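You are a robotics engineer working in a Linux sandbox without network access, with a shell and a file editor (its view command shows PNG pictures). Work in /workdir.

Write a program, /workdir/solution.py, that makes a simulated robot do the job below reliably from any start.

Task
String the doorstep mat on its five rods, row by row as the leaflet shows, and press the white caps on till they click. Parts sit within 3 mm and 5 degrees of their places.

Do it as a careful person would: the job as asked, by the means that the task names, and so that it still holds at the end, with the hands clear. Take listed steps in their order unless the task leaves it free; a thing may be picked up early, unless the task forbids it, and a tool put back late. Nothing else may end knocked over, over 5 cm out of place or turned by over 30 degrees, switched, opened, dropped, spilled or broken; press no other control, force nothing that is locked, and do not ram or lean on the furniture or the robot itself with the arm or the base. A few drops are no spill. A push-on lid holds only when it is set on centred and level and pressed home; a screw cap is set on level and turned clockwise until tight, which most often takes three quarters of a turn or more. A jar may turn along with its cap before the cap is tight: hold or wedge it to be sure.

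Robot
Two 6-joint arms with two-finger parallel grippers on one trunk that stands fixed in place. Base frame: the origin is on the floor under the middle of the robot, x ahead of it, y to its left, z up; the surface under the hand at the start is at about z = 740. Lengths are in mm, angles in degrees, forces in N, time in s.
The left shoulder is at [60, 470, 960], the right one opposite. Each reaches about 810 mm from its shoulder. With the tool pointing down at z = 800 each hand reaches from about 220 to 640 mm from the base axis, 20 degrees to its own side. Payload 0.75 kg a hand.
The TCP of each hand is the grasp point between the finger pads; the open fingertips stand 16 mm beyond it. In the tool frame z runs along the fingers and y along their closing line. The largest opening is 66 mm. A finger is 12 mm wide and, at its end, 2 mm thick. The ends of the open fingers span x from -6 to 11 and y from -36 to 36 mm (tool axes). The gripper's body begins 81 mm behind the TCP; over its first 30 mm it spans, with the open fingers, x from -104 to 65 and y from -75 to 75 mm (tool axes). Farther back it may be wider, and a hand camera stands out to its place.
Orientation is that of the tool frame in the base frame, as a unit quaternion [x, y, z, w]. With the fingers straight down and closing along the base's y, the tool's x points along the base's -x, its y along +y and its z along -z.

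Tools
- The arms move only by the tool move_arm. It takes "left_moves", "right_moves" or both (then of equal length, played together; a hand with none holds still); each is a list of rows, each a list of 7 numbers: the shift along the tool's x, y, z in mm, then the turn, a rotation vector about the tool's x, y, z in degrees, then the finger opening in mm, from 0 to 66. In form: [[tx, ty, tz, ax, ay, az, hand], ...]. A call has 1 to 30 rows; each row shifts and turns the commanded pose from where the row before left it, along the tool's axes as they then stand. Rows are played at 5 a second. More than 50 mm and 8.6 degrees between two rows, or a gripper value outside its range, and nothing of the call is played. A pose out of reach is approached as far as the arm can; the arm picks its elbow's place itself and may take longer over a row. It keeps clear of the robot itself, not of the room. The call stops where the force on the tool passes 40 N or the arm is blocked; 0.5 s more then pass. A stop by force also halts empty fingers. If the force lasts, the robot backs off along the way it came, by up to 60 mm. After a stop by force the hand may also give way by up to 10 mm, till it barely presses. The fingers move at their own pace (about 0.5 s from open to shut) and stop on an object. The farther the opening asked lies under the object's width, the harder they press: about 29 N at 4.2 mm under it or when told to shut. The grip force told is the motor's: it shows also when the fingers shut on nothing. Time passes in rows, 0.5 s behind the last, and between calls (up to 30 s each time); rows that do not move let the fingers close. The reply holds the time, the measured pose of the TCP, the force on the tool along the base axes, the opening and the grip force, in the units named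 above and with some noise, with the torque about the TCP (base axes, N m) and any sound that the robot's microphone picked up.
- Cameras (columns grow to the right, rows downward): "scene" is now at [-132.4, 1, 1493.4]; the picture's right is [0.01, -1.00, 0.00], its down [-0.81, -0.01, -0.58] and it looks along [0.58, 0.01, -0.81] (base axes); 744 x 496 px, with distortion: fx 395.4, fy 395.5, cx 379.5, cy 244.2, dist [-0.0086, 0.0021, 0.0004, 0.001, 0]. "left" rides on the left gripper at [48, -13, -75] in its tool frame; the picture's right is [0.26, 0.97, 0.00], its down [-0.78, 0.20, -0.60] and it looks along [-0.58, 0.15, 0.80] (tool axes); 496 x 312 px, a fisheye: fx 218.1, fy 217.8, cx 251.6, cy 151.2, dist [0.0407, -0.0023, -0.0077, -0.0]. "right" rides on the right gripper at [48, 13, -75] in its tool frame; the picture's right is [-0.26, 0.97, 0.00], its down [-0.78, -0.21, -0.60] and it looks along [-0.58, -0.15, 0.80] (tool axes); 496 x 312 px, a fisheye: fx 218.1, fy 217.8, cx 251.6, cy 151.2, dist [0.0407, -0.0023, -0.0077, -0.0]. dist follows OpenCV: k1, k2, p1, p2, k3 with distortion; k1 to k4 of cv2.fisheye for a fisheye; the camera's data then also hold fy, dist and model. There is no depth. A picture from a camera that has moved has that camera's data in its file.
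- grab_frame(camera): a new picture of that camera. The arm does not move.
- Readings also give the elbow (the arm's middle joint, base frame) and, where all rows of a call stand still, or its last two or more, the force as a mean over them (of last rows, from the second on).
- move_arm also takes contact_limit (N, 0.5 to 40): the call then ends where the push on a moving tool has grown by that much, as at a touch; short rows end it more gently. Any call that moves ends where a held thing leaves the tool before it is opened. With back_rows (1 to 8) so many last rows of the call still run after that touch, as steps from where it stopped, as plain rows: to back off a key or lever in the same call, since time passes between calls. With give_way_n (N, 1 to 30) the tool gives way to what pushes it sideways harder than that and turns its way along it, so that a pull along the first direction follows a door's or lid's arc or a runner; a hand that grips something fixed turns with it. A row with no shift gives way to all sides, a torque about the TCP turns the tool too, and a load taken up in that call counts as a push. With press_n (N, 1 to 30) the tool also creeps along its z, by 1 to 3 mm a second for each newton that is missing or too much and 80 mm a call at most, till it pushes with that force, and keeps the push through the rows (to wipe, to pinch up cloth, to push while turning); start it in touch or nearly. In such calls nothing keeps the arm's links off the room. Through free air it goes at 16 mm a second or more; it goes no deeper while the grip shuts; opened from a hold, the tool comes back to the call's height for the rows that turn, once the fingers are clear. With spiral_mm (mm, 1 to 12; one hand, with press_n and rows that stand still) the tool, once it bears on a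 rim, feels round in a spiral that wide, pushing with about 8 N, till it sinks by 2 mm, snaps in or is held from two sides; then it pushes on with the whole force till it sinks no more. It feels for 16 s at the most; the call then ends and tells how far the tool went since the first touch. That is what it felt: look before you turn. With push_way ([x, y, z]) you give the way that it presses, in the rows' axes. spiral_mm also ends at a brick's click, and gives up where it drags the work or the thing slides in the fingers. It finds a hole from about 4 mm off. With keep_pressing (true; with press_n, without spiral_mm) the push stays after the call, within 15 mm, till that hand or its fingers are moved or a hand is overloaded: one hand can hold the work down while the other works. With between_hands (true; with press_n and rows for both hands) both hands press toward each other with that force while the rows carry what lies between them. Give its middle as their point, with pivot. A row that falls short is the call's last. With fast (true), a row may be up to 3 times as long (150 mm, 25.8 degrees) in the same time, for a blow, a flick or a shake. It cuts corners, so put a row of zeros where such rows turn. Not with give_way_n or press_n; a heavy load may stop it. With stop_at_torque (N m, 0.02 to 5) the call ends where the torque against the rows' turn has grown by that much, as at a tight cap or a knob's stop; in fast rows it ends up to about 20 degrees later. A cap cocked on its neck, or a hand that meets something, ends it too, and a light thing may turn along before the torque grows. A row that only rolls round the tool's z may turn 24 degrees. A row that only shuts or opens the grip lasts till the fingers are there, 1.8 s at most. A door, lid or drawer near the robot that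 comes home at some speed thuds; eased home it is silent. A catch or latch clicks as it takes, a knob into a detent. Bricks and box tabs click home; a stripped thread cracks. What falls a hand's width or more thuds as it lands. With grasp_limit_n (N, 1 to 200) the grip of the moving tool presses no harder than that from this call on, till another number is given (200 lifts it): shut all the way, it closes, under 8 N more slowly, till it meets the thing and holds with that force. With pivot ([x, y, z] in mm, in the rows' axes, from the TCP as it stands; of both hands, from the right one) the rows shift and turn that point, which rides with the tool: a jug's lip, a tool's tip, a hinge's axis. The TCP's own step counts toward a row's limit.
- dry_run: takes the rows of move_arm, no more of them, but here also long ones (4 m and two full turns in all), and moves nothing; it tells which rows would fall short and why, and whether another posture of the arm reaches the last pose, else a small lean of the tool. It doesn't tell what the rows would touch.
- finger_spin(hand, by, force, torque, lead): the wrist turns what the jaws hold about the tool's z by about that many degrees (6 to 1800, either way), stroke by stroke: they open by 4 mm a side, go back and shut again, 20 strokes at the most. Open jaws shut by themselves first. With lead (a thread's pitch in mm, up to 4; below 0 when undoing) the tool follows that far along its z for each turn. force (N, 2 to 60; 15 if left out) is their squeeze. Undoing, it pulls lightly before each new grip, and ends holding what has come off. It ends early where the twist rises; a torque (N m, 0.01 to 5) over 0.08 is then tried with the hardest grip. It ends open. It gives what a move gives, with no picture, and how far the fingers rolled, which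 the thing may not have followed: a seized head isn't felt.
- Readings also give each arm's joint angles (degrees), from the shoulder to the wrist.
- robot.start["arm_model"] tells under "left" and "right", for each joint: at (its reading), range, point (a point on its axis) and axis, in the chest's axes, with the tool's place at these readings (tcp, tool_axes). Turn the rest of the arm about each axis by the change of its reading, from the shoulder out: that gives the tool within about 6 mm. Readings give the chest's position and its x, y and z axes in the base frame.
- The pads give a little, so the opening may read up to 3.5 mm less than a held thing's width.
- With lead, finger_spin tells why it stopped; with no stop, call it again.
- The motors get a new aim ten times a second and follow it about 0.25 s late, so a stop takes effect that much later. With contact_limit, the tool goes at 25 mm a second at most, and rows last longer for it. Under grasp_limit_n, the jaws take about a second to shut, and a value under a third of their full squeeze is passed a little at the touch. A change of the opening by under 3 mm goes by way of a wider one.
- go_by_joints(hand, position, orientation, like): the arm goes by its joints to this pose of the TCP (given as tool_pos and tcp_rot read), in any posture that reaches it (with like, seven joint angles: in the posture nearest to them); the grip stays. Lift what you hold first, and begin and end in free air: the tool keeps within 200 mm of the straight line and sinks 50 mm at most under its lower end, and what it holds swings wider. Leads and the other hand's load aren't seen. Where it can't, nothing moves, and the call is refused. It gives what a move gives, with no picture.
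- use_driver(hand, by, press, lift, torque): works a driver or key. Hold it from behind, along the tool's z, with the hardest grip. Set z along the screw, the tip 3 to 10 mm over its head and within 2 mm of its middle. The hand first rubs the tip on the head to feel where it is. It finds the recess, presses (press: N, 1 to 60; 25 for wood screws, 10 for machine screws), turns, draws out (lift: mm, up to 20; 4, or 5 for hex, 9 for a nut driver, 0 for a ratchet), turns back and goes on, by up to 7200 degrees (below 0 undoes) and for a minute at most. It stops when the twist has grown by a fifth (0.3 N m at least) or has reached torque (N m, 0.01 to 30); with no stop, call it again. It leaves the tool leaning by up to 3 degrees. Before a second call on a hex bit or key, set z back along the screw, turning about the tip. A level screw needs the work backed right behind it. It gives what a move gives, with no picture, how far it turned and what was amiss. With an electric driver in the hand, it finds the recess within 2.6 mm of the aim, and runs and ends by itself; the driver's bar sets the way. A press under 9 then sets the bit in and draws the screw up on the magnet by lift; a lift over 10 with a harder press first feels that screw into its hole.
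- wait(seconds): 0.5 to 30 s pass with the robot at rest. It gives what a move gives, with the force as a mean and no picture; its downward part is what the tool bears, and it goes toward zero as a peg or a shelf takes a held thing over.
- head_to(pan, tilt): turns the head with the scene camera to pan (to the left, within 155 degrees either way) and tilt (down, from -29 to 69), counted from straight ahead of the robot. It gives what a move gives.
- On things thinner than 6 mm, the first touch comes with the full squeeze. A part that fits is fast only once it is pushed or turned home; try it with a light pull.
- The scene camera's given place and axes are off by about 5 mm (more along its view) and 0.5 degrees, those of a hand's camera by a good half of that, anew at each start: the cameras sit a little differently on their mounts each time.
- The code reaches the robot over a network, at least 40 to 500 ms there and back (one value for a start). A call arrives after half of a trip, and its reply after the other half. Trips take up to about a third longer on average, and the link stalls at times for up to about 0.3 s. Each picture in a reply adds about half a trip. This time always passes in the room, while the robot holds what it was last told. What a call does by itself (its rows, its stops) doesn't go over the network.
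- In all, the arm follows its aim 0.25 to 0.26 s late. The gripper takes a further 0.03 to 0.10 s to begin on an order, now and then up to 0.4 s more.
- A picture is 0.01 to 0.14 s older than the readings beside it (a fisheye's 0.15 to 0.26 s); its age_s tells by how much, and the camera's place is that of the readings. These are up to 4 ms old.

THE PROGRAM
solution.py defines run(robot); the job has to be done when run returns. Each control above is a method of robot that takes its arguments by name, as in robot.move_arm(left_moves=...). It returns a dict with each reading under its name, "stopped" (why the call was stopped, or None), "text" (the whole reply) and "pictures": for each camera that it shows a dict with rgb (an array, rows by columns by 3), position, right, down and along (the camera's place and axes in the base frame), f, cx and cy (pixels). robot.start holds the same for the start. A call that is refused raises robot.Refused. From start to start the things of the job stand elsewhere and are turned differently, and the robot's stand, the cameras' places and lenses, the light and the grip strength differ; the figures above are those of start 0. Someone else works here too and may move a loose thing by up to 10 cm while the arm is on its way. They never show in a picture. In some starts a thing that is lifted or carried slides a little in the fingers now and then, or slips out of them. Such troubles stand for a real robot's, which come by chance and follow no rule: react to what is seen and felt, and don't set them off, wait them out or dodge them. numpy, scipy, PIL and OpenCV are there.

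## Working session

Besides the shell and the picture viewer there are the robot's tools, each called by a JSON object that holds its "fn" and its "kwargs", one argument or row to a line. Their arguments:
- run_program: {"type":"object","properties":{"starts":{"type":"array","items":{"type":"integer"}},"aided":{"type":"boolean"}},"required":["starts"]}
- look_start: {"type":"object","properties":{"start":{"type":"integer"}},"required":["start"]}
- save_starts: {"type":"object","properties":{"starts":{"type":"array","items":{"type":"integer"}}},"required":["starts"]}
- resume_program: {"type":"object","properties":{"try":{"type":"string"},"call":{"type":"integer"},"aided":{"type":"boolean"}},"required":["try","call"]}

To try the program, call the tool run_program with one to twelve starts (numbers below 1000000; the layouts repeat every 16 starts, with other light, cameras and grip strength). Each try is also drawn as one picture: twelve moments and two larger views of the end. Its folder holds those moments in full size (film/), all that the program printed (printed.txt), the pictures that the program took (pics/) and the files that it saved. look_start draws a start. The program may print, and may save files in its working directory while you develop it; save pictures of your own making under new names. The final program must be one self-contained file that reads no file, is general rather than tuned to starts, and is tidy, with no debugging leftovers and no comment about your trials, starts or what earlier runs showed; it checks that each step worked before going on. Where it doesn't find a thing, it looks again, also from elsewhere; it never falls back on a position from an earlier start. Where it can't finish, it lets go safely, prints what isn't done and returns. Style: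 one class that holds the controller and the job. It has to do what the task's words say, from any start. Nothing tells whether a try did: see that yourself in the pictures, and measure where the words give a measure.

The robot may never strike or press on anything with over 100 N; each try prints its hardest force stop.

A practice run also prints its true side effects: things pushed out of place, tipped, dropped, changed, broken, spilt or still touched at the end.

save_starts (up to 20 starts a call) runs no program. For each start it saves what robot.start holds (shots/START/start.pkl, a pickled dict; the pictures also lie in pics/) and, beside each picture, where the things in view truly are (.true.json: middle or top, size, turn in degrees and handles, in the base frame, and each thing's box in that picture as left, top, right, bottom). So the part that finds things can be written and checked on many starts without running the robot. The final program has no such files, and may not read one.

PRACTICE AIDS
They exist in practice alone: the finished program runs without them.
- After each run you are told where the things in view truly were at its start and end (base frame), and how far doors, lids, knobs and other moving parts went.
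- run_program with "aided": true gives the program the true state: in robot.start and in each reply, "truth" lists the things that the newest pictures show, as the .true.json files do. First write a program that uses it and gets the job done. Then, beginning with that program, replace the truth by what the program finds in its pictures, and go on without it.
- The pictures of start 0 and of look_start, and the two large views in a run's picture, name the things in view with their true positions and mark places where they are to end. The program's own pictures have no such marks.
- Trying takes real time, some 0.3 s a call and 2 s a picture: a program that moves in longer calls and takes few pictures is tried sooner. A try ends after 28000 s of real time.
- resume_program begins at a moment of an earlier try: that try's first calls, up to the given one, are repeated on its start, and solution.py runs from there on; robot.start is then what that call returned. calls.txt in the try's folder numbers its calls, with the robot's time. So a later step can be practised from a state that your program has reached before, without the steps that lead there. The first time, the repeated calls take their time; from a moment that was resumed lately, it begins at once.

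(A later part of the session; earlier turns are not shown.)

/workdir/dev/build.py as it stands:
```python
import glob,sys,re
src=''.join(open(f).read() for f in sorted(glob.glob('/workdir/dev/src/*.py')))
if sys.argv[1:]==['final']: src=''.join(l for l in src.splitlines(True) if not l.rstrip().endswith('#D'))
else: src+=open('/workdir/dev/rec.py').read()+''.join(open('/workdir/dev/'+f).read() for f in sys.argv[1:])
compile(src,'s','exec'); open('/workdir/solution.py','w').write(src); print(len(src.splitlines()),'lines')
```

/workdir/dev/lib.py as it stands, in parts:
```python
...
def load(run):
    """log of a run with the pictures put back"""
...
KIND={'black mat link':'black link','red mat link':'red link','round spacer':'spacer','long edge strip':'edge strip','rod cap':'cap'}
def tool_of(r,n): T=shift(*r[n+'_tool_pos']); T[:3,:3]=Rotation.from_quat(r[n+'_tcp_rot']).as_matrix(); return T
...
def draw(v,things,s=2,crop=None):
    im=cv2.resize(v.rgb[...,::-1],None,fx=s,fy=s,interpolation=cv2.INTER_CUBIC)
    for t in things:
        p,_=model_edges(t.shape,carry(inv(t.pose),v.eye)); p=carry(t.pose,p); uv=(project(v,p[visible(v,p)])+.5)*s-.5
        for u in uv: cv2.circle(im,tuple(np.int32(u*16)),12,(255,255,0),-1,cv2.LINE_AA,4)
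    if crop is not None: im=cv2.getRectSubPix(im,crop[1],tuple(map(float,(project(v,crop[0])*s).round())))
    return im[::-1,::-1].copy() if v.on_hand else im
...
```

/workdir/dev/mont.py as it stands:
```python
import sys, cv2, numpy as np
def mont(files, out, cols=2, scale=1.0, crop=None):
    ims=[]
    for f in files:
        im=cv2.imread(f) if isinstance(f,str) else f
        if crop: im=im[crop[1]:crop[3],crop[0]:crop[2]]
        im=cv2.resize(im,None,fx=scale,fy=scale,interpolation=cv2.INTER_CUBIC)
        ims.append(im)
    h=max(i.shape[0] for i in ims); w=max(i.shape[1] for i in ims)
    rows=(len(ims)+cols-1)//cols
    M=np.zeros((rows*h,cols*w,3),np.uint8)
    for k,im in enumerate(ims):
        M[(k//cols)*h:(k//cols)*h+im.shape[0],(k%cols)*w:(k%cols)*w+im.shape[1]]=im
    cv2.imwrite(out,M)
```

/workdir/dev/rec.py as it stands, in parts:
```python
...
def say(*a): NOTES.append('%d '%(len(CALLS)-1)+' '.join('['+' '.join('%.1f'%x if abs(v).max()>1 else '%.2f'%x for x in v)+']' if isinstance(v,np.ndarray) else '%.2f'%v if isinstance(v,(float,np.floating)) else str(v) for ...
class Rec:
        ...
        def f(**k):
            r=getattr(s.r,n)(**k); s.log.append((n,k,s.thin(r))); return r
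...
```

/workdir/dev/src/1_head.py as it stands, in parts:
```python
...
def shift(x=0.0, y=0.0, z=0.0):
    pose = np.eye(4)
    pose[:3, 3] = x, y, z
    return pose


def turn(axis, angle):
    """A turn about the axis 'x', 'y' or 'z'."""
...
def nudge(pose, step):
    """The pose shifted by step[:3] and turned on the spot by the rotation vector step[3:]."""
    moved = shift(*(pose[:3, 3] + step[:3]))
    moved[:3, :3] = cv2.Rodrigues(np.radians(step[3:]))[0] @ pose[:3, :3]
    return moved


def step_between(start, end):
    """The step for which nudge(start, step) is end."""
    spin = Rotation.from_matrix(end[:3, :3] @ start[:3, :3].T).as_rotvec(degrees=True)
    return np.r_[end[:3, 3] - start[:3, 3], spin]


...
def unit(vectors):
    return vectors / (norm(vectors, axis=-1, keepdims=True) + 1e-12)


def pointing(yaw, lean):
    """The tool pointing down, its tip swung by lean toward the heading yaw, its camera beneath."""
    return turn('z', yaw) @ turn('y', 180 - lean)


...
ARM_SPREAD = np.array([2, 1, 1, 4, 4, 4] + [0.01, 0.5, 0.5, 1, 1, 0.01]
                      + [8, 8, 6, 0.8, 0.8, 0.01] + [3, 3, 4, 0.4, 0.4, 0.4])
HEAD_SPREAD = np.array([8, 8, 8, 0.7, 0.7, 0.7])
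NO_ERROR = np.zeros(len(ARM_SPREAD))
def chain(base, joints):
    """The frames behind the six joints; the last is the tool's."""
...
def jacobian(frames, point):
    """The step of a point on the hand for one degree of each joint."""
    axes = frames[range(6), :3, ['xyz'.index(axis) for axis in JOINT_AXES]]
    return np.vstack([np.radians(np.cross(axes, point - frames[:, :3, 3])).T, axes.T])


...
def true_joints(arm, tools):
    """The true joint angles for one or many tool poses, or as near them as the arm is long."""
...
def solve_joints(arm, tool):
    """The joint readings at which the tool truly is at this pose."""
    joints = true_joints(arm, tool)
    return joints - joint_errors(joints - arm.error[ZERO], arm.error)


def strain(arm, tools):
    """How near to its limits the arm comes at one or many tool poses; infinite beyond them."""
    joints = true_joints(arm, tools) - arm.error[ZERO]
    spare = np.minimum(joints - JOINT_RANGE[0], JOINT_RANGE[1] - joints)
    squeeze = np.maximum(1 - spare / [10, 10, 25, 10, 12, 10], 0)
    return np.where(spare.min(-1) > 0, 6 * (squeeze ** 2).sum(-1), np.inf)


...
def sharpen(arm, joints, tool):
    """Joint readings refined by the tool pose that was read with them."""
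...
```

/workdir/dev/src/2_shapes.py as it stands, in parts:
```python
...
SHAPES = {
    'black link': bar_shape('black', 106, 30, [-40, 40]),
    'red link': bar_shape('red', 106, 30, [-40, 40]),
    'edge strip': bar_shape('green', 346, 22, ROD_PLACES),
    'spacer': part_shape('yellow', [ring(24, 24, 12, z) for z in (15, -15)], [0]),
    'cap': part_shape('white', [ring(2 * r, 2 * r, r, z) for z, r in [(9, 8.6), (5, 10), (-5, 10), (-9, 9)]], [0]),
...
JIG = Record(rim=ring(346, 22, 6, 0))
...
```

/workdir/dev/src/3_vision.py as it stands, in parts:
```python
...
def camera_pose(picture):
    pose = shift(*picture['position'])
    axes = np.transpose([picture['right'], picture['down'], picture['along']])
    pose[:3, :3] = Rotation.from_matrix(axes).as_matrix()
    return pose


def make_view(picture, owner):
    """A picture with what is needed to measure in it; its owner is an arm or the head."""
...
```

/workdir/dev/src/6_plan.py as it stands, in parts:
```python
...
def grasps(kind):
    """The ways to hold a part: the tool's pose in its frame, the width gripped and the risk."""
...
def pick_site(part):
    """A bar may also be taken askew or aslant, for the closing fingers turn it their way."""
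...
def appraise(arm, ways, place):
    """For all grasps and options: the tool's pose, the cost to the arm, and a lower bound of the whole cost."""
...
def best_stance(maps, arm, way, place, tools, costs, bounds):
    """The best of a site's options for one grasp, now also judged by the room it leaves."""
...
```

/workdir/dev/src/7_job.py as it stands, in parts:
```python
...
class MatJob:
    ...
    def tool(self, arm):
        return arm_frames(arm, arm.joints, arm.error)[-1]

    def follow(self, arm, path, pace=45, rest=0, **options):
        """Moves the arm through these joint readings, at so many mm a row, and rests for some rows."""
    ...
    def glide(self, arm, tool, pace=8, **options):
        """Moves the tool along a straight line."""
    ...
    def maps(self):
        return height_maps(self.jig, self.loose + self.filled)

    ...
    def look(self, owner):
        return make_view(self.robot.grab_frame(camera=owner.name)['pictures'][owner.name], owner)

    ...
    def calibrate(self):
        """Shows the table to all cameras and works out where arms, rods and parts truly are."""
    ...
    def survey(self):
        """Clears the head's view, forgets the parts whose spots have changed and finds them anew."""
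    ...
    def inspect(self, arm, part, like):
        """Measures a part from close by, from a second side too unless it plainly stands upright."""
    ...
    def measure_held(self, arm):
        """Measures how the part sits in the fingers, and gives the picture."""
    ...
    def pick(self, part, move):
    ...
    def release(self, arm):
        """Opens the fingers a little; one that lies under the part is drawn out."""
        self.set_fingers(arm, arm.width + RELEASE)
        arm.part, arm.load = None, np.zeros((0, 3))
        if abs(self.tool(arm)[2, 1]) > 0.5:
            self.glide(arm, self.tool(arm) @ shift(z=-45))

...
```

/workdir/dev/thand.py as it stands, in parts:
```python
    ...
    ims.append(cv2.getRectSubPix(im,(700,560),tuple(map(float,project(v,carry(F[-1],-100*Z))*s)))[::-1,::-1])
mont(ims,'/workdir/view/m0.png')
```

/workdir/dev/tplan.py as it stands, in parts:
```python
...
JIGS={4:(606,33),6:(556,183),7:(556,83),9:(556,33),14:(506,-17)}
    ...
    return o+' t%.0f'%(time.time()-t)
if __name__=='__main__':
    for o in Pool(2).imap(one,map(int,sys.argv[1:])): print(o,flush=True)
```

```bash
cd /workdir/dev; cat >> lib.py <<'E'
def state(r):
    d=glob.glob('/workdir/runs/%s'%r)[0]; L=load(r); S=pickle.load(open(d+'/state.pkl','rb'))
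    O={n:Record(name=n,side=g,shoulder=shift(60,470*g,960),signs=np.array([-g,1,1,-g,1,-g]),spread=ARM_SPREAD) for n,g in (('left',1),('right',-1))}
    for n,a in O.items(): a.mount=inv(tool_of(L[0][2],n))@camera_pose(L[0][2]['pictures'][n])
    O['scene']=Record(name='scene',spread=HEAD_SPREAD)
    for n in O: vars(O[n]).update(S['owners'][n])
    def view(i):
        c=L[i][1]['camera']; a=O[c]
        if c!='scene':
            r=[l[2] for l in L[:i] if 'left_tool_pos' in l[2]][-1]
            a.joints=sharpen(a,np.delete(r[c+'_joint angles'],2)*a.signs,tool_of(r,c)); a.width=r[c+'_grip_width']
        return make_view(L[i][2]['pictures'][c],a)
    return Record(L=L,O=O,jig=S['jig'],keep=S['keep'],view=view)
E
cat > tacc.py <<'E'
from lib import *
from tplan import JIGS
for r in sys.argv[1:]:
    d=glob.glob('/workdir/runs/%s'%r)[0]; L=pickle.load(open(d+'/log.pkl','rb')); S=pickle.load(open(d+'/state.pkl','rb'))
    J=shift(*JIGS.get(int(r.split('start')[1])%16,(556,-17)),779)@turn('z',90); K=S['keep']
    for (i,k,p),(j,k2,p2) in zip(K,K[1:]):
        if k2=='jig':
            T=[np.array(t['centre']) for t in L[i][2].get('truth',[]) if KIND.get(t['name'])==k]
            a=(J@inv(S['jig'])@p)[:3,3]; b=(J@inv(p2)@p)[:3,3]
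            if T:
                t=min(T,key=lambda t:norm(t-a))
                if norm(t-a)<20: print(i,L[i][1]['camera'][0],k[:6],(a-t).round(1),(b-t).round(1))
E
python tacc.py 010_start0 010_start2; awk '/PLAN 5/{n++} n==1' ../runs/010_start2/log.txt | grep -v "travel" | sed -n '8,32p' | cut -c1-130; sed -n '/^740 /,/^753/p' ../runs/010_start2/log.txt | cut -c1-130
```

```text
105 l black  [-0.1 -1.1  0.4] [ 1.2 -1.1  0.4]
163 r black  [-0.2  0.5  0.7] [-0.2  0.5  0.7]
215 r spacer [-0.1 -0.3  0.8] [ 0.  -0.3  0.8]
253 l spacer [0.3 1.1 1.1] [0.2 1.1 1.1]
310 l red li [-0.3 -1.3  2.1] [ 0.  -1.3  2.1]
342 r red li [-0.3  1.3 -0.1] [-0.4  1.3 -0.1]
380 l black  [ 0.1 -0.7  0.4] [ 0.1 -0.7  0.4]
434 r black  [0.1 0.7 0.2] [0.1 0.7 0.2]
492 r spacer [0.9 0.7 1.5] [0.5 0.8 1.5]
522 l spacer [-0.6 -0.3  0.9] [-1.3 -0.3  0.9]
556 l red li [ 0.2 -0.3  0.8] [ 0.4 -0.3  0.8]
588 r red li [0.7 0.8 0.2] [0.6 0.8 0.2]
638 r edge s [ -0.1  -7.8 -13.3] [ -0.1  -7.8 -13.3]
99 l black  [-0.2 -0.3 -1.4] [ 0.  -0.3 -1.4]
180 r black  [0.3 1.8 0.4] [-0.2  1.7  0.4]
236 r spacer [-1.1  0.   2.6] [-0.9 -0.   2.6]
276 l spacer [0.1 1.4 0.4] [-0.2  1.   0.4]
340 l red li [-0.3 -0.8  0. ] [-0.5 -0.7  0. ]
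375 r red li [-0.6  1.4  0.3] [-0.6  1.4  0.3]
412 l black  [ 0.1 -0.1 -0.4] [ 1.2 -0.  -0.4]
467 r black  [-0.5  1.9  0.6] [-0.5  1.9  0.6]
522 r spacer [1.  0.  2.3] [ 0.8 -0.1  2.3]
534 r spacer [1.5 0.1 1.8] [-0.4 -0.3  1.8]
570 l spacer [-0.3 -0.1  0.8] [-0.6 -0.   0.8]
603 l red li [ 0.  -0.4  0.5] [-0.  -0.4  0.5]
638 r red li [-0.1  1.3  1.4] [-0.1  1.3  1.4]
671 r edge s [-0.3  0.8  1.2] [-0.2  0.7  1.2]
665     glide [1.8 1.2 2.2] miss [0.75 0.36 -0.46 -0.07 -0.07 0.07] F [-5.5 -5.1 2.8] w 47.00 q3 97.55
666   gripped 23.50 23.20
667     glide [0.0 0.0 24.6] miss [1.5 -0.7 -1.8 0.3 -0.2 0.1] F [6.0 6.0 -8.3] w 23.50 q3 97.90
669     glide [0.0 2.4 -7.9] miss [0.82 0.47 -0.98 -0.20 0.04 -0.27] F [17.0 8.8 -0.4] w 23.50 q3 32.88
671   held [-0.07 -0.08 0.18 0.03 0.07 0.12] 0.67 at [560.9 -13.3 958.3]
671   jig [-0.06 0.00 0.00 -0.00 -0.00 0.01] 0.09
672     glide [-0.9 -0.9 -6.2] miss [-1.2 1.3 -4.5 0.1 0.0 0.3] F [18.1 11.2 0.0] w 23.50 q3 36.19
673     glide [1.2 -1.3 4.5] miss [-0.4 0.3 -1.2 0.2 0.4 -0.0] F [-3.5 -1.5 -6.9] w 23.50 q3 35.32
674     glide [0.4 -0.3 -2.8] miss [0.6 -1.2 1.5 -0.1 -0.3 -0.1] F [18.1 10.1 -0.4] w 23.50 q3 36.48
675     glide [-0.6 1.2 -1.5] miss [0.3 -0.3 1.7 -0.1 -0.4 0.0] F [-3.3 -1.9 -1.0] w 23.50 q3 36.22
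676     glide [-0.3 0.3 -4.0] miss [-0.4 0.7 1.2 0.0 0.1 0.1] F [-7.7 -3.5 -1.4] w 23.50 q3 36.17
676    depth -1.91 False
677     glide [0.4 -0.7 -4.0] miss [0.3 0.6 2.7 0.2 -0.2 0.1] F [5.1 1.0 2.3] w 23.50 q3 36.62
677    depth -0.65 False
678     glide [-0.3 -0.6 -4.0] miss [-0.1 -0.7 -5.1 -0.2 0.0 -0.1] F [8.3 4.8 1.4] w 23.50 q3 38.69
678    depth 8.44 False
679     glide [0.0 0.0 -4.0] miss [0.3 -0.0 1.9 0.1 -0.1 -0.1] F [6.5 3.6 0.5] w 23.50 q3 39.21
679    depth 10.56 False
680     glide [0.0 0.0 -4.0] miss [-0.49 0.05 -0.67 0.01 0.05 -0.08] F [6.2 3.0 0.7] w 23.50 q3 40.37
680    depth 15.23 False
681     glide [0.0 0.0 -4.0] miss [-0.2 0.0 2.1 -0.1 0.3 0.1] F [-8.1 -5.0 -1.6] w 23.50 q3 40.19
681    depth 17.13 False
683   held [0.19 -0.11 -0.00 -0.05 0.17 0.20] 0.71 at [559.2 -14.9 927.7]
684     glide [0.6 0.7 -14.7] miss [1.7 0.3 3.3 0.1 -0.3 -0.1] F [3.0 1.4 0.2] w 23.50 q3 41.29
686     glide [0.0 0.0 34.6] miss [-1.8 0.1 -18.0 -0.3 1.6 -0.0] F [-6.7 -3.8 -3.6] w 35.50 q3 36.62
740     glide [-0.4 0.6 -4.5] miss [-0.79 -1.00 -0.29 -0.08 0.03 -0.14] F [12.5 -7.8 1.6] w 18.30 q3 51.18
741     glide [0.79 1.00 0.29] miss [-0.1 0.0 1.1 -0.2 -0.2 -0.2] F [6.2 -4.3 -0.9] w 18.30 q3 51.42
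742     glide [0.1 -0.0 -5.1] miss [0.9 0.7 -1.1 0.1 -0.1 -0.0] F [-5.4 3.9 -1.1] w 18.30 q3 51.81
743     glide [-0.9 -0.7 1.1] miss [-0.7 1.3 -2.8 0.3 0.6 0.4] F [-9.0 6.0 -1.2] w 18.30 q3 51.81
744     glide [0.7 -1.3 2.8] miss [-0.5 0.1 -2.5 0.0 0.5 0.1] F [-7.3 5.1 -0.1] w 18.30 q3 51.74
745     glide [0.5 -0.1 2.5] miss [0.6 -0.6 -2.0 -0.1 0.0 -0.2] F [-3.3 2.8 -0.2] w 18.30 q3 51.72
746     glide [-0.6 0.6 -4.0] miss [2.0 0.4 1.6 0.1 -0.4 -0.0] F [5.5 -3.3 2.1] w 18.30 q3 52.26
746    depth 1.48 False
747     glide [-2.0 -0.4 -4.0] miss [0.5 0.8 -3.7 0.2 -0.0 0.1] F [7.5 -5.0 3.0] w 18.30 q3 53.76
747    depth 9.20 False
748     glide [0.0 0.0 -4.0] miss [0.7 -0.4 1.5 -0.1 -0.3 0.1] F [3.8 -0.6 3.5] w 18.30 q3 54.36
748    depth 11.69 False
749     glide [0.0 0.0 -4.0] miss [0.6 -0.1 3.9 -0.1 -0.2 -0.0] F [10.4 -4.4 8.8] w 18.30 q3 54.60
749    depth 11.84 False
750     glide [0.0 0.0 -4.0] miss [0.0 -0.0 3.8 -0.3 -0.2 0.1] F [9.8 -4.3 10.3] w 18.30 q3 55.20
750    depth 11.99 False
751     glide [0.0 0.0 -4.0] miss [0.7 0.2 2.9 -0.1 -0.3 0.1] F [8.5 -2.3 12.3] w 18.30 q3 55.63
751    depth 13.07 True
753     glide [0.0 0.0 41.9] miss [-0.7 0.1 -11.5 0.4 0.6 -0.2] F [-5.9 3.5 -2.5] w 30.20 q3 49.88
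```

```bash
cd /workdir/dev; cat > tkeep.py <<'E'
from lib import *
def show(r,calls,s=1):
    S=state(r); ims=[]
    for c in calls:
        v=S.view(c); im=draw(v,[Record(shape=JIG if k=='jig' else SHAPES[k],pose=p) for i,k,p in S.keep if i==c],s)
        cv2.putText(im,'%s %d'%(r[9:],c),(5,15),0,0.5,(0,255,0)); ims.append(im)
    return ims
if __name__=='__main__':
    ims=[]
    for a in sys.argv[1:]: r,c=a.split(':'); ims+=show(r,map(int,c.split(',')))
    mont(ims,'/workdir/view/m0.png',cols=min(3,len(ims)))
E
grep -h " jig" ../runs/010_start2/log.txt | cut -d' ' -f1 | xargs; python tkeep.py 010_start0:105,623 010_start2:$(grep -h "  jig" ../runs/010_start2/log.txt | cut -d' ' -f1 | sed -n '3p;5p;13p;14p' | paste -sd,)
```

```text
78 99 180 236 276 340 375 412 467 522 534 570 603 638 671 726 738 772
```

View /workdir/view/m0.png

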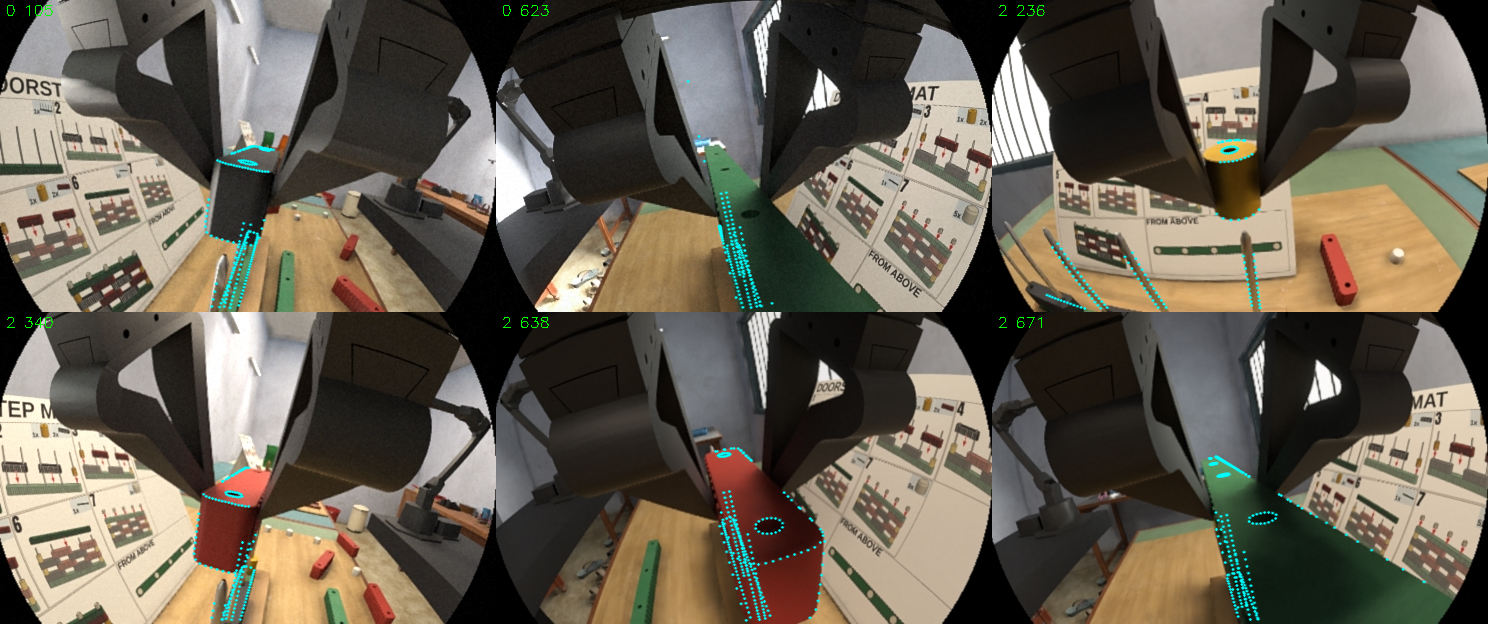

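```bash
cd /workdir/dev; sed -n '/^522 /,/^532/p;/^726 /,/^737/p' ../runs/010_start2/log.txt | cut -c1-120; grep "PLAN" ../runs/010_start2/log.txt | cut -c1-130 | sed -n '3p;8p;14p;19,24p'
```

```text
522   held [1.2 -0.2 -0.9 -0.0 -0.2 -0.0] 0.68 at [561.1 -174.1 961.3]
522   jig [0.21 0.14 0.00 -0.00 0.00 0.02] 0.23
523     glide [-0.3 -0.7 -5.7] miss [0.6 1.2 2.5 -0.1 0.1 0.1] F [12.2 7.4 3.0] w 21.90 q3 51.90
524     glide [-0.6 -1.2 -2.5] miss [-0.1 0.2 -4.6 0.1 0.0 0.2] F [12.6 9.7 0.9] w 21.90 q3 54.00
525     glide [0.1 -0.2 4.6] miss [-0.4 -1.2 -3.4 -0.1 0.3 0.1] F [-2.0 -1.0 -4.7] w 21.90 q3 53.76
526     glide [0.4 1.2 3.4] miss [-0.2 -1.0 1.2 -0.1 0.1 -0.2] F [-0.2 -0.4 -4.1] w 21.90 q3 52.93
527     glide [0.2 1.0 -5.2] miss [1.6 0.7 4.4 0.5 -0.6 -0.2] F [11.2 8.8 1.8] w 21.90 q3 53.50
528     glide [-1.6 -0.7 -4.4] miss [-0.60 -0.01 0.92 0.02 -0.20 -0.03] F [11.1 8.9 2.2] w 21.90 q3 54.24
529     glide [0.6 0.0 -4.0] miss [-0.8 0.0 1.6 -0.2 0.1 0.2] F [-1.2 0.9 5.2] w 21.90 q3 54.22
529    depth -1.48 False
530     glide [0.8 -0.0 -4.0] miss [1.9 0.3 4.0 0.1 -0.6 0.2] F [5.7 4.4 14.2] w 21.90 q3 54.40
530    depth -1.45 False
531   held [0.11 0.02 -0.25 0.02 -0.04 -0.00] 0.70 at [563.0 -174.6 950.2]
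532     glide [-1.9 -0.3 24.5] miss [-2.2 -0.1 -12.6 -0.4 1.3 0.1] F [-11.2 -7.4 -4.2] w 21.90 q3 50.45
726   held [-0.47 -0.11 0.56 -0.04 -0.01 0.02] 0.59 at [560.9 145.4 958.9]
726   jig [-2.0 -0.6 -0.0 0.0 -0.0 0.2] 0.23
727     glide [-3.0 0.9 -9.4] miss [1.0 -0.2 -2.4 0.1 -0.0 0.1] F [12.9 -8.9 0.3] w 18.30 q3 51.46
728     glide [-1.0 0.2 -1.6] miss [-1.1 -0.4 0.5 -0.1 0.1 -0.1] F [13.3 -7.8 0.6] w 18.30 q3 52.49
729     glide [1.1 0.4 -0.5] miss [-0.48 -0.46 0.97 -0.24 -0.01 -0.01] F [5.3 -3.6 -1.5] w 18.30 q3 52.45
730     glide [0.5 0.5 -4.0] miss [0.8 0.4 4.4 -0.2 -0.3 -0.0] F [3.8 -3.9 0.2] w 18.30 q3 52.43
730    depth -4.35 False
731     glide [-0.8 -0.4 -4.0] miss [1.3 0.5 3.4 -0.0 -0.6 0.0] F [5.0 -3.0 -0.6] w 18.30 q3 52.60
731    depth -3.76 False
732     glide [-1.3 -0.5 -4.0] miss [-0.55 -0.53 0.89 -0.27 -0.14 -0.04] F [7.4 -4.4 1.8] w 18.30 q3 53.27
732    depth -0.65 False
733     glide [0.6 0.5 -4.0] miss [-0.6 -0.7 1.9 -0.0 -0.1 -0.1] F [-4.6 3.9 8.6] w 18.30 q3 53.29
733    depth 1.48 False
734     glide [0.6 0.7 -4.0] miss [0.9 -0.7 4.0 -0.4 -0.3 -0.0] F [1.0 -0.4 11.8] w 18.30 q3 53.30
734    depth 1.49 False
735   held [-0.48 0.22 0.51 -0.03 -0.66 0.01] 0.58 at [559.7 144.7 941.2]
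736     glide [-0.9 0.7 27.5] miss [-1.0 1.2 -20.0 1.1 1.6 0.2] F [-8.9 5.4 -3.3] w 18.30 q3 48.68
738   held [-0.23 0.17 0.46 -0.06 0.10 0.02] 0.57 at [557.4 147.0 948.4]
738   jig [-2.4 -0.6 -0.0 0.0 -0.0 0.2] 0.30
739     glide [0.1 -0.7 1.2] miss [0.4 -0.6 4.5 0.1 -0.1 0.1] F [13.7 -8.0 1.9] w 18.30 q3 49.90
740     glide [-0.4 0.6 -4.5] miss [-0.79 -1.00 -0.29 -0.08 0.03 -0.14] F [12.5 -7.8 1.6] w 18.30 q3 51.18
741     glide [0.79 1.00 0.29] miss [-0.1 0.0 1.1 -0.2 -0.2 -0.2] F [6.2 -4.3 -0.9] w 18.30 q3 51.42
742     glide [0.1 -0.0 -5.1] miss [0.9 0.7 -1.1 0.1 -0.1 -0.0] F [-5.4 3.9 -1.1] w 18.30 q3 51.81
743     glide [-0.9 -0.7 1.1] miss [-0.7 1.3 -2.8 0.3 0.6 0.4] F [-9.0 6.0 -1.2] w 18.30 q3 51.81
744     glide [0.7 -1.3 2.8] miss [-0.5 0.1 -2.5 0.0 0.5 0.1] F [-7.3 5.1 -0.1] w 18.30 q3 51.74
745     glide [0.5 -0.1 2.5] miss [0.6 -0.6 -2.0 -0.1 0.0 -0.2] F [-3.3 2.8 -0.2] w 18.30 q3 51.72
746     glide [-0.6 0.6 -4.0] miss [2.0 0.4 1.6 0.1 -0.4 -0.0] F [5.5 -3.3 2.1] w 18.30 q3 52.26
746    depth 1.48 False
747     glide [-2.0 -0.4 -4.0] miss [0.5 0.8 -3.7 0.2 -0.0 0.1] F [7.5 -5.0 3.0] w 18.30 q3 53.76
747    depth 9.20 False
748     glide [0.0 0.0 -4.0] miss [0.7 -0.4 1.5 -0.1 -0.3 0.1] F [3.8 -0.6 3.5] w 18.30 q3 54.36
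748    depth 11.69 False
749     glide [0.0 0.0 -4.0] miss [0.6 -0.1 3.9 -0.1 -0.2 -0.0] F [10.4 -4.4 8.8] w 18.30 q3 54.60
749    depth 11.84 False
750     glide [0.0 0.0 -4.0] miss [0.0 -0.0 3.8 -0.3 -0.2 0.1] F [9.8 -4.3 10.3] w 18.30 q3 55.20
750    depth 11.99 False
751     glide [0.0 0.0 -4.0] miss [0.7 0.2 2.9 -0.1 -0.3 0.1] F [8.5 -2.3 12.3] w 18.30 q3 55.63
751    depth 13.07 True
753     glide [0.0 0.0 41.9] miss [-0.7 0.1 -11.5 0.4 0.6 -0.2] F [-5.9 3.5 -2.5] w 30.20 q3 49.88
753 SETBACK the left arm has no free way
754     glide [0.0 0.0 11.6] miss [-0.7 0.0 -1.2 0.1 0.0 -0.3] F [-5.7 3.7 -3.9] w 30.20 q3 47.76
755     travel [250.0 520.0 1050.0] miss [-3.3 -3.0 8.2 -0.9 -2.7 0.2] w 30.20
757     travel [547.9 -483.5 815.3] miss [-6.4 -1.7 -16.8 0.5 2.5 0.4] w 66.00
758   inspect cap [547.7 -442.6 757.9] [-0.2 0.8 -0.1 0.1 -0.0 -2.4] [0.67]
758 PLAN 6 cap [547.7 -442.6 757.9] right 6.50 rods [-8.0 0.0 13.9] lean 50.00 depth 12.00 t 1153.90
760     travel [546.0 -434.9 811.3] miss [4.0 1.9 -1.0 -0.3 -0.4 -0.1] w 44.00
761     glide [-4.0 -1.9 -8.0] miss [1.1 0.7 3.5 -0.3 -0.4 -0.4] F [2.2 2.4 1.6] w 44.00 q3 82.27
762     glide [-1.1 -0.7 -4.1] miss [-1.2 -1.5 -1.5 0.2 0.4 0.3] F [2.4 1.7 1.4] w 44.00 q3 83.35
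764   near [0.83 -0.26 0.20 -0.15 -0.04 0.03] 0.73
765     glide [2.1 1.3 -16.1] miss [-3.0 -1.9 -0.1 -0.1 0.4 0.0] F [-7.5 -3.3 3.1] w 44.00 q3 82.92
766     glide [3.0 1.9 0.1] miss [0.22 -0.14 -0.24 0.08 -0.22 -0.13] F [-8.0 -3.8 2.8] w 44.00 q3 82.11
767     glide [-0.2 0.1 -10.3] miss [0.77 0.52 0.87 -0.01 0.08 -0.24] F [-8.0 -3.7 3.3] w 44.00 q3 81.19
768   gripped 18.40 20.00
769     glide [0.0 0.0 24.9] miss [1.7 1.3 1.2 0.5 -0.5 0.3] F [8.9 3.5 -4.6] w 18.40 q3 82.10
770     travel [554.4 59.5 983.8] miss [1.1 1.3 -9.8 -1.3 0.5 0.0] w 18.30
772   held [0.5 -0.1 -0.0 -0.1 -4.4 0.1] 0.67 at [560.3 67.1 957.8]
772   jig [-0.01 0.02 0.00 -0.00 -0.00 -0.00] 0.22
773     glide [-0.2 -0.2 -7.1] miss [1.5 -0.2 3.1 0.6 -0.5 -0.2] F [-1.1 -0.5 1.8] w 18.30 q3 23.77
774     glide [-1.5 0.2 -3.1] miss [0.83 -0.66 0.10 -0.16 0.15 -0.16] F [-2.0 -3.4 0.6] w 18.30 q3 21.00
775     glide [-0.8 0.7 -4.1] miss [-1.8 -0.7 -1.9 -0.6 0.5 0.2] F [-4.1 -4.2 -3.3] w 18.30 q3 24.36
776     glide [1.8 0.7 1.9] miss [-0.56 -0.74 0.23 0.01 0.16 0.07] F [1.0 2.7 -1.2] w 18.30 q3 25.30
777     glide [0.56 0.74 -0.23] miss [0.6 -0.5 -4.1 -0.4 0.2 0.1] F [-8.3 -9.5 -0.4] w 18.30 q3 23.90
778     glide [-0.6 0.5 4.1] miss [0.5 -0.3 -3.6 -0.2 -0.1 -0.1] F [2.7 3.8 -2.4] w 18.30 q3 25.09
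779     glide [-0.5 0.3 3.6] miss [-0.78 0.58 1.00 0.26 -0.09 -0.11] F [7.4 8.5 -1.3] w 18.30 q3 25.38
780     glide [0.8 -0.6 -4.0] miss [-0.3 1.1 6.7 0.5 -0.4 -0.0] F [6.2 7.8 0.7] w 18.30 q3 24.90
780    depth -6.71 False
781     glide [0.3 -1.1 -4.0] miss [-0.7 1.1 0.5 0.1 0.2 -0.1] F [-0.6 -0.7 2.7] w 18.30 q3 23.60
781    depth -3.18 False
782     glide [0.7 -1.1 -4.0] miss [0.1 -1.4 -0.9 -0.3 0.1 -0.1] F [-1.0 -0.7 -2.7] w 18.30 q3 26.20
782    depth 1.68 False
783     glide [-0.1 1.4 -4.0] miss [-0.2 0.4 4.6 0.4 -0.1 0.3] F [3.0 4.2 0.2] w 18.30 q3 27.19
783    depth 1.06 False
784     glide [0.2 -0.4 -4.0] miss [2.0 0.9 -1.2 0.1 -0.3 -0.1] F [0.9 0.8 3.6] w 18.30 q3 25.94
784    depth 6.23 False
785     glide [0.0 0.0 -4.0] miss [-0.6 0.1 -1.0 -0.1 0.2 -0.0] F [1.7 3.4 2.6] w 18.30 q3 27.08
785    depth 11.23 False
786     glide [0.0 0.0 -4.0] miss [0.7 0.2 3.5 0.1 -0.5 0.0] F [3.9 5.2 6.6] w 18.30 q3 28.06
786    depth 11.75 False
787     glide [0.0 0.0 -4.0] miss [0.6 0.3 3.8 0.3 -0.2 -0.1] F [4.0 5.3 9.0] w 18.30 q3 28.59
787    depth 11.99 False
788     glide [0.0 0.0 -4.0] miss [2.3 -0.8 2.9 0.1 -0.6 0.1] F [5.4 5.7 12.4] w 18.30 q3 29.61
788    depth 13.06 True
790     glide [0.0 0.0 28.4] miss [-1.1 0.8 -12.4 -0.8 0.8 0.4] F [3.9 4.3 0.2] w 30.20 q3 20.79
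790 SETBACK the right arm has no free way
790 SETBACK the right arm has no free way
790 SETBACK the right arm has no free way
790 SETBACK the right arm has no free way
790 SETBACK the right arm has no free way
790 Traceback (most recent call last):
  File "solution.py", line 1298, in run
    try: MAIN(job)
         ~~~~^^^^^
  File "solution.py", line 1295, in MAIN
    def MAIN(job): job.run()
                   ~~~~~~~^^
  File "solution.py", line 1275, in run
    self.fill(self.open[0])
    ~~~~~~~~~^^^^^^^^^^^^^^
  File "solution.py", line 1270, in fill
    raise Setback('too many tries')
<run_path>.Setback: too many tries

143 PLAN 1 black link [681.3 367.6 763.8] left 30.06 rest [0.0 0.0 15.0] lean 0.00 depth 0.00 t 219.20
302 PLAN 2 red link [655.4 -279.5 764.6] right 22.50 rest [0.0 0.0 18.1] lean 25.00 depth 0.00 t 477.30
485 PLAN 3 spacer [367.4 359.6 764.5] left 6.56 rest [2.5 0.0 9.0] lean 0.00 depth 0.00 t 746.80
656 PLAN 5 edge strip [400.7 -15.3 760.5] right 6.40 rods [-40.0 0.0 13.8] lean 45.00 depth 35.00 t 1006.20
691 PLAN 6 cap [655.2 -379.4 758.2] right 9.07 rest [5.1 0.0 14.3] lean 10.00 depth 0.00 t 1052.60
714 PLAN 6 cap [409.0 -17.0 757.9] left 2.39 rods [-2.8 0.0 15.0] lean 20.00 depth 12.00 t 1095.80
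758 PLAN 6 cap [547.7 -442.6 757.9] right 6.50 rods [-8.0 0.0 13.9] lean 50.00 depth 12.00 t 1153.90
```

```bash
cd /workdir/dev; cat > tplay.py <<'E'
from lib import *
def data(runs):
    D=[]
    for r in runs:
        d=glob.glob('/workdir/runs/%s'%r)[0]; L=pickle.load(open(d+'/log.pkl','rb')); prev=L[0][2]
        for i,(n,k,rep) in enumerate(L):
            if n=='move_arm':
                h='left' if 'left_moves' in k else 'right'; g=1 if h=='left' else -1
                a=Record(shoulder=shift(60,470*g,960),signs=np.array([-g,1,1,-g,1,-g]),error=NO_ERROR)
                q=lambda r:sharpen(a,np.delete(r[h+'_joint angles'],2)*a.signs,tool_of(r,h))
                def tau(r):
                    F=chain(a.shoulder,q(r)); J=jacobian(F,F[-1][:3,3]); return -(np.degrees(J[:3]).T@r[h+'_wrist_force']/1000+J[3:].T@r[h+'_moment'])
                rows=np.array(k[h+'_moves']); M=np.eye(4)
                for w in rows: M=M@nudge(np.eye(4),w[:6])
                q0,q1=q(prev),q(rep); T0=chain(a.shoulder,q0)[-1]
                if norm(M[:3,3])<60 and len(rows)<12 and norm(step_between(np.eye(4),M)[3:])<4 and not rep['stopped']:
                    D.append(Record(run=r,i=i,h=h,q=q0,cmd=true_joints(a,T0@M)-q0,got=q1-q0,t0=tau(prev),t1=tau(rep),rows=rows,z=T0[2,3],w=rep[h+'_grip_width']))
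            if 'left_tool_pos' in rep: prev=rep
    return D
if __name__=='__main__':
    D=data(sys.argv[1:]); D=[d for d in D if abs(d.rows[:,:6]).max()>0 and (d.w>30 or d.z>958)]; print(len(D))
    for key in sorted({(d.run,d.h) for d in D}):
      E=[d for d in D if (d.run,d.h)==key]; print(key,len(E))
      for j in range(6):
        y=np.array([d.cmd[j]-d.got[j] for d in E]); x=np.array([d.t1[j]-d.t0[j] for d in E]); g=np.array([d.got[j] for d in E]); t=np.array([d.t1[j] for d in E])
        k=x@y/(x@x); f,b=t[g>0.08],t[g<-0.08]
        print('  j%d deg/Nm %.3f resid %.3f of %.3f | tau fwd %.2f±%.2f back %.2f±%.2f -> half play %.3f'%(j+1,k,(y-k*x).std(),y.std(),np.median(f),f.std(),np.median(b),b.std(),k*(np.median(f)-np.median(b))/2))
E
python tplay.py 010_start0 010_start2
```

```text
518
('010_start0', 'left') 122
  j1 deg/Nm -0.000 resid 0.099 of 0.099 | tau fwd 0.17±0.58 back -0.24±0.96 -> half play -0.000
  j2 deg/Nm 0.307 resid 0.876 of 0.958 | tau fwd 1.03±0.73 back -1.15±1.10 -> half play 0.336
  j3 deg/Nm 0.161 resid 0.321 of 0.441 | tau fwd 1.15±1.29 back -1.37±0.96 -> half play 0.203
  j4 deg/Nm 0.150 resid 0.255 of 0.257 | tau fwd -0.03±0.21 back 0.10±0.20 -> half play -0.009
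  j5 deg/Nm -0.052 resid 0.334 of 0.345 | tau fwd -0.23±0.92 back 0.16±1.50 -> half play 0.010
  j6 deg/Nm 0.783 resid 0.297 of 0.298 | tau fwd -0.00±0.03 back 0.01±0.03 -> half play -0.006
('010_start0', 'right') 132
  j1 deg/Nm 0.029 resid 0.149 of 0.153 | tau fwd 0.24±0.90 back -0.33±1.70 -> half play 0.008
  j2 deg/Nm 0.145 resid 0.911 of 0.945 | tau fwd 0.89±1.89 back 0.22±3.06 -> half play 0.049
  j3 deg/Nm 0.151 resid 0.383 of 0.500 | tau fwd 1.37±2.45 back -1.66±2.48 -> half play 0.229
  j4 deg/Nm 0.212 resid 0.360 of 0.367 | tau fwd -0.08±1.57 back 0.00±1.14 -> half play -0.009
  j5 deg/Nm -0.046 resid 0.332 of 0.343 | tau fwd -1.24±1.11 back 0.16±1.55 -> half play 0.032
  j6 deg/Nm 0.403 resid 0.351 of 0.351 | tau fwd -0.01±0.07 back 0.00±0.04 -> half play -0.002
('010_start2', 'left') 129
  j1 deg/Nm 0.014 resid 0.113 of 0.114 | tau fwd 0.22±0.61 back -0.17±0.78 -> half play 0.003
  j2 deg/Nm 0.105 resid 1.112 of 1.120 | tau fwd 0.69±0.84 back 0.05±1.10 -> half play 0.033
  j3 deg/Nm 0.119 resid 0.386 of 0.459 | tau fwd 1.17±1.16 back -1.35±1.27 -> half play 0.150
  j4 deg/Nm 0.256 resid 0.331 of 0.335 | tau fwd -0.05±0.13 back -0.01±0.16 -> half play -0.005
  j5 deg/Nm -0.029 resid 0.370 of 0.373 | tau fwd -0.15±1.21 back 0.10±1.43 -> half play 0.004
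  j6 deg/Nm -1.442 resid 0.379 of 0.382 | tau fwd -0.01±0.03 back 0.00±0.03 -> half play 0.011
('010_start2', 'right') 135
  j1 deg/Nm 0.035 resid 0.120 of 0.123 | tau fwd 0.12±0.93 back -0.04±0.56 -> half play 0.003
  j2 deg/Nm 0.213 resid 0.937 of 0.985 | tau fwd 0.79±1.02 back 0.01±2.03 -> half play 0.083
  j3 deg/Nm 0.129 resid 0.472 of 0.545 | tau fwd 1.73±1.07 back -1.90±1.26 -> half play 0.234
  j4 deg/Nm 0.034 resid 0.304 of 0.304 | tau fwd 0.09±0.21 back 0.11±0.22 -> half play -0.000
  j5 deg/Nm -0.004 resid 0.394 of 0.394 | tau fwd -0.40±0.97 back 0.54±1.46 -> half play 0.002
  j6 deg/Nm -2.089 resid 0.318 of 0.329 | tau fwd -0.02±0.02 back 0.00±0.03 -> half play 0.023
```

```bash
cd /workdir/dev; cat > exp4.py <<'E'
def SHOWS(a):
    eye=np.array([-132,0,1493.]); out=[]
    for axis,sg in ((0,1),(1,1),(1,-1),(2,1),(0,-1)):
        best=(1e9,None)
        for x,y,z in product((200,260,320),(40,120,200),(1080,1150,1220)):
            p=np.array([x,y,z.]); d=sg*unit(eye-p); u=unit(np.cross(d,Z)); w=np.cross(d,u)
            for ang in np.radians(range(0,360,15)):
                e=u*np.cos(ang)+w*np.sin(ang); R=np.roll(np.array([d,e,np.cross(d,e)]),axis,0).T
                T=shift(*p); T[:3,:3]=R; T=T@shift(z=80)
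                c=strain(a,T)+norm(eye-p)/100
                if c<best[0]: best=(c,T)
        if best[1] is not None: out.append(best[1])
    return out
def MAIN(job):
    job.calibrate(); a=job.arms[0]; a.opening=36
    for T in SHOWS(a):
        try: job.follow(a,[solve_joints(a,T)],rest=3); job.look(job.head)
        except Setback: pass
    job.survey()
    for s in (40,60,80,100):
        part=[p for p in job.loose if p.kind=='edge strip'][0]
        way=[w for w in grasps('edge strip') if abs(w.tool[0,3]+s)<1 and abs(w.tool[2,2]+np.cos(np.radians(25)))<1e-3 and abs(w.cost-0.5-(s/25)**2)<1e-3][0]
        job.inspect(a,part,pointing(-90,20))
        src=pick_site(part); take=best_stance(job.maps(),a,way,src,*[x[0] for x in appraise(a,[way],src)])
        say('PLAN',s); job.pick(part,Record(arm=a,take=take,way=way)); T=job.tool(a)
        job.glide(a,shift(z=25)@T,14,rest=10); job.measure_held(a)
        job.glide(a,T,5); job.release(a); part.patch=None; job.loose.append(part)
    job.survey()
E
python build.py exp4.py; cat > t.py <<'E'
from lib import *
exec(open('exp4.py').read())
a=Record(side=1,shoulder=shift(60,470,960),error=NO_ERROR)
for T in SHOWS(a): print(T[:3,3],solve_joints(a,T))
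E
python t.py
```

```text
Traceback (most recent call last):
  File "/workdir/dev/build.py", line 5, in <module>
    compile(src,'s','exec'); open('/workdir/solution.py','w').write(src); print(len(src.splitlines()),'lines')
    ~~~~~~~^^^^^^^^^^^^^^^^
  File "s", line 1309
    p=np.array([x,y,z.]); d=sg*unit(eye-p); u=unit(np.cross(d,Z)); w=np.cross(d,u)
                      ^
SyntaxError: invalid syntax
Traceback (most recent call last):
  File "/workdir/dev/t.py", line 2, in <module>
    exec(open('exp4.py').read())
    ~~~~^^^^^^^^^^^^^^^^^^^^^^^^
  File "<string>", line 6
    p=np.array([x,y,z.]); d=sg*unit(eye-p); u=unit(np.cross(d,Z)); w=np.cross(d,u)
                      ^
SyntaxError: invalid syntax
```

{"fn": "run_program", "kwargs": {
  "starts": [2],
  "aided": true
}}

```text
start 2: the program ran to its end; ended at 1362 s after 877 calls; force stops 0; side effects: none; picture: runs/011_start2/film.png
truly, at the start (base frame, mm): black mat link middle [427.0, 289.0, 764.0], turned -95.0 degrees; black mat link middle [678.0, 363.0, 764.0], turned 77.0 degrees; round spacer middle [480.0, 484.0, 755.0], turned -62.0 degrees; red mat link middle [398.0, -292.0, 764.0], turned -117.0 degrees; red mat link middle [648.0, -282.0, 764.0], turned 180.0 degrees; round spacer middle [562.0, 329.0, 764.0], turned -127.0 degrees; black mat link middle [494.0, 431.0, 764.0], turned -7.0 degrees; black mat link middle [563.0, 233.0, 764.0], turned -105.0 degrees; round spacer middle [326.0, 158.0, 764.0], turned -92.0 degrees; red mat link middle [300.0, -436.0, 764.0], turned -77.0 degrees; red mat link middle [305.0, -161.0, 764.0], turned 90.0 degrees; round spacer middle [364.0, 357.0, 764.0], turned 87.0 degrees; long edge strip middle [396.0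, -17.0, 760.0], turned -90.0 degrees; rod cap middle [311.0, -293.0, 758.0], turned -148.0 degrees; rod cap middle [392.0, -436.0, 758.0], turned -80.0 degrees; rod cap middle [475.0, -453.0, 758.0], turned -89.0 degrees
truly, at the end (base frame, mm): black mat link middle [556.0, 103.0, 854.0], turned -90.0 degrees; black mat link middle [556.0, -57.0, 794.0], turned 90.0 degrees; round spacer middle [556.0, 143.0, 884.0], turned 9.0 degrees; red mat link middle [556.0, -137.0, 824.0], turned -90.0 degrees; red mat link middle [556.0, 23.0, 824.0], turned -90.0 degrees; round spacer middle [556.0, -177.0, 794.0], turned 48.0 degrees; black mat link middle [555.0, -57.0, 854.0], turned 90.0 degrees; black mat link middle [556.0, 103.0, 794.0], turned -90.0 degrees; round spacer middle [556.0, 143.0, 824.0], turned 12.0 degrees; red mat link middle [555.0, -137.0, 884.0], turned -90.0 degrees; red mat link middle [556.0, 23.0, 884.0], turned 90.0 degrees; round spacer middle [555.0, -177.0, 854.0], turned 100.0 degrees; long edge strip middle [555.0, -18.0, 910.0], turned -90.0 degrees; rod cap middle [556.0, -97.0, 931.0], turned 174.0 degrees; rod cap middle [556.0, -177.0, 931.0], turned 54.0 degrees; rod cap middle [556.0, -17.0, 931.0], turned -162.0 degrees
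filled 18 setbacks 3 cpu 59
```

```bash
cd /workdir/dev; sed -i 's/np.array(\[x,y,z.\])/np.array([x,y,z],float)/' exp4.py; python build.py exp4.py; python t.py; grep -h "SETBACK" ../runs/011_start2/log.txt | cut -c1-100; grep -c "  jig" ../runs/011_start2/log.txt
```

```text
1331 lines
[ 161.29   -4.95 1166.33] [-61.37  11.67  67.07 -44.39  82.8  -80.83]
[ 196.24  -38.29 1203.96] [ -65.03   -2.66   96.18  -72.13   28.6  -144.35]
[ 196.24  -38.29 1203.96] [-65.03  -2.66  96.18 -72.13  28.6   35.65]
[ 250.99   25.29 1279.86] [ -81.13   14.35   96.24  143.02   90.06 -104.34]
471 SETBACK the right arm has no free way
782 SETBACK the right arm has no free way
842 SETBACK the right arm has no free way
21
```

{"fn": "run_program", "kwargs": {
  "starts": [2],
  "aided": true
}}

```text
start 2: the program ran to its end; ended at 196 s after 115 calls; force stops 0; side effects: none; picture: runs/012_start2/film.png
truly, at the start (base frame, mm): black mat link middle [427.0, 289.0, 764.0], turned -95.0 degrees; black mat link middle [678.0, 363.0, 764.0], turned 77.0 degrees; round spacer middle [480.0, 484.0, 755.0], turned -62.0 degrees; red mat link middle [398.0, -292.0, 764.0], turned -117.0 degrees; red mat link middle [648.0, -282.0, 764.0], turned 180.0 degrees; round spacer middle [562.0, 329.0, 764.0], turned -127.0 degrees; black mat link middle [494.0, 431.0, 764.0], turned -7.0 degrees; black mat link middle [563.0, 233.0, 764.0], turned -105.0 degrees; round spacer middle [326.0, 158.0, 764.0], turned -92.0 degrees; red mat link middle [300.0, -436.0, 764.0], turned -77.0 degrees; red mat link middle [305.0, -161.0, 764.0], turned 90.0 degrees; round spacer middle [364.0, 357.0, 764.0], turned 87.0 degrees; long edge strip middle [396.0, -17.0, 760.0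], turned -90.0 degrees; rod cap middle [311.0, -293.0, 758.0], turned -148.0 degrees; rod cap middle [392.0, -436.0, 758.0], turned -80.0 degrees; rod cap middle [475.0, -453.0, 758.0], turned -89.0 degrees
truly, at the end (base frame, mm): black mat link middle [427.0, 289.0, 764.0], turned -95.0 degrees; black mat link middle [678.0, 363.0, 764.0], turned 77.0 degrees; round spacer middle [480.0, 484.0, 755.0], turned -62.0 degrees; red mat link middle [398.0, -292.0, 764.0], turned -117.0 degrees; red mat link middle [648.0, -282.0, 764.0], turned 180.0 degrees; round spacer middle [562.0, 329.0, 764.0], turned -127.0 degrees; black mat link middle [494.0, 431.0, 764.0], turned -7.0 degrees; black mat link middle [563.0, 233.0, 764.0], turned -105.0 degrees; round spacer middle [326.0, 158.0, 764.0], turned -92.0 degrees; red mat link middle [300.0, -436.0, 764.0], turned -77.0 degrees; red mat link middle [305.0, -161.0, 764.0], turned 91.0 degrees; round spacer middle [364.0, 357.0, 764.0], turned 88.0 degrees; long edge strip middle [397.0, -16.0, 760.0], turned -89.0 degrees; rod cap middle [311.0, -293.0, 758.0], turned -148.0 degrees; rod cap middle [392.0, -436.0, 758.0], turned -80.0 degrees; rod cap middle [475.0, -453.0, 758.0], turned -88.0 degrees
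^^^^^^^^^^^^^^^^^^^
  File "solution.py", line 942, in follow
    raise Setback(f"the {arm.name} arm stopped: {self.reply['stopped'] or 'out of reach'}")
<run_path>.Setback: the left arm stopped: stopped in row 10 (left hand): the held thing left the tool; the commanded pose is now the measured one

filled 0 setbacks 0 cpu 12
```

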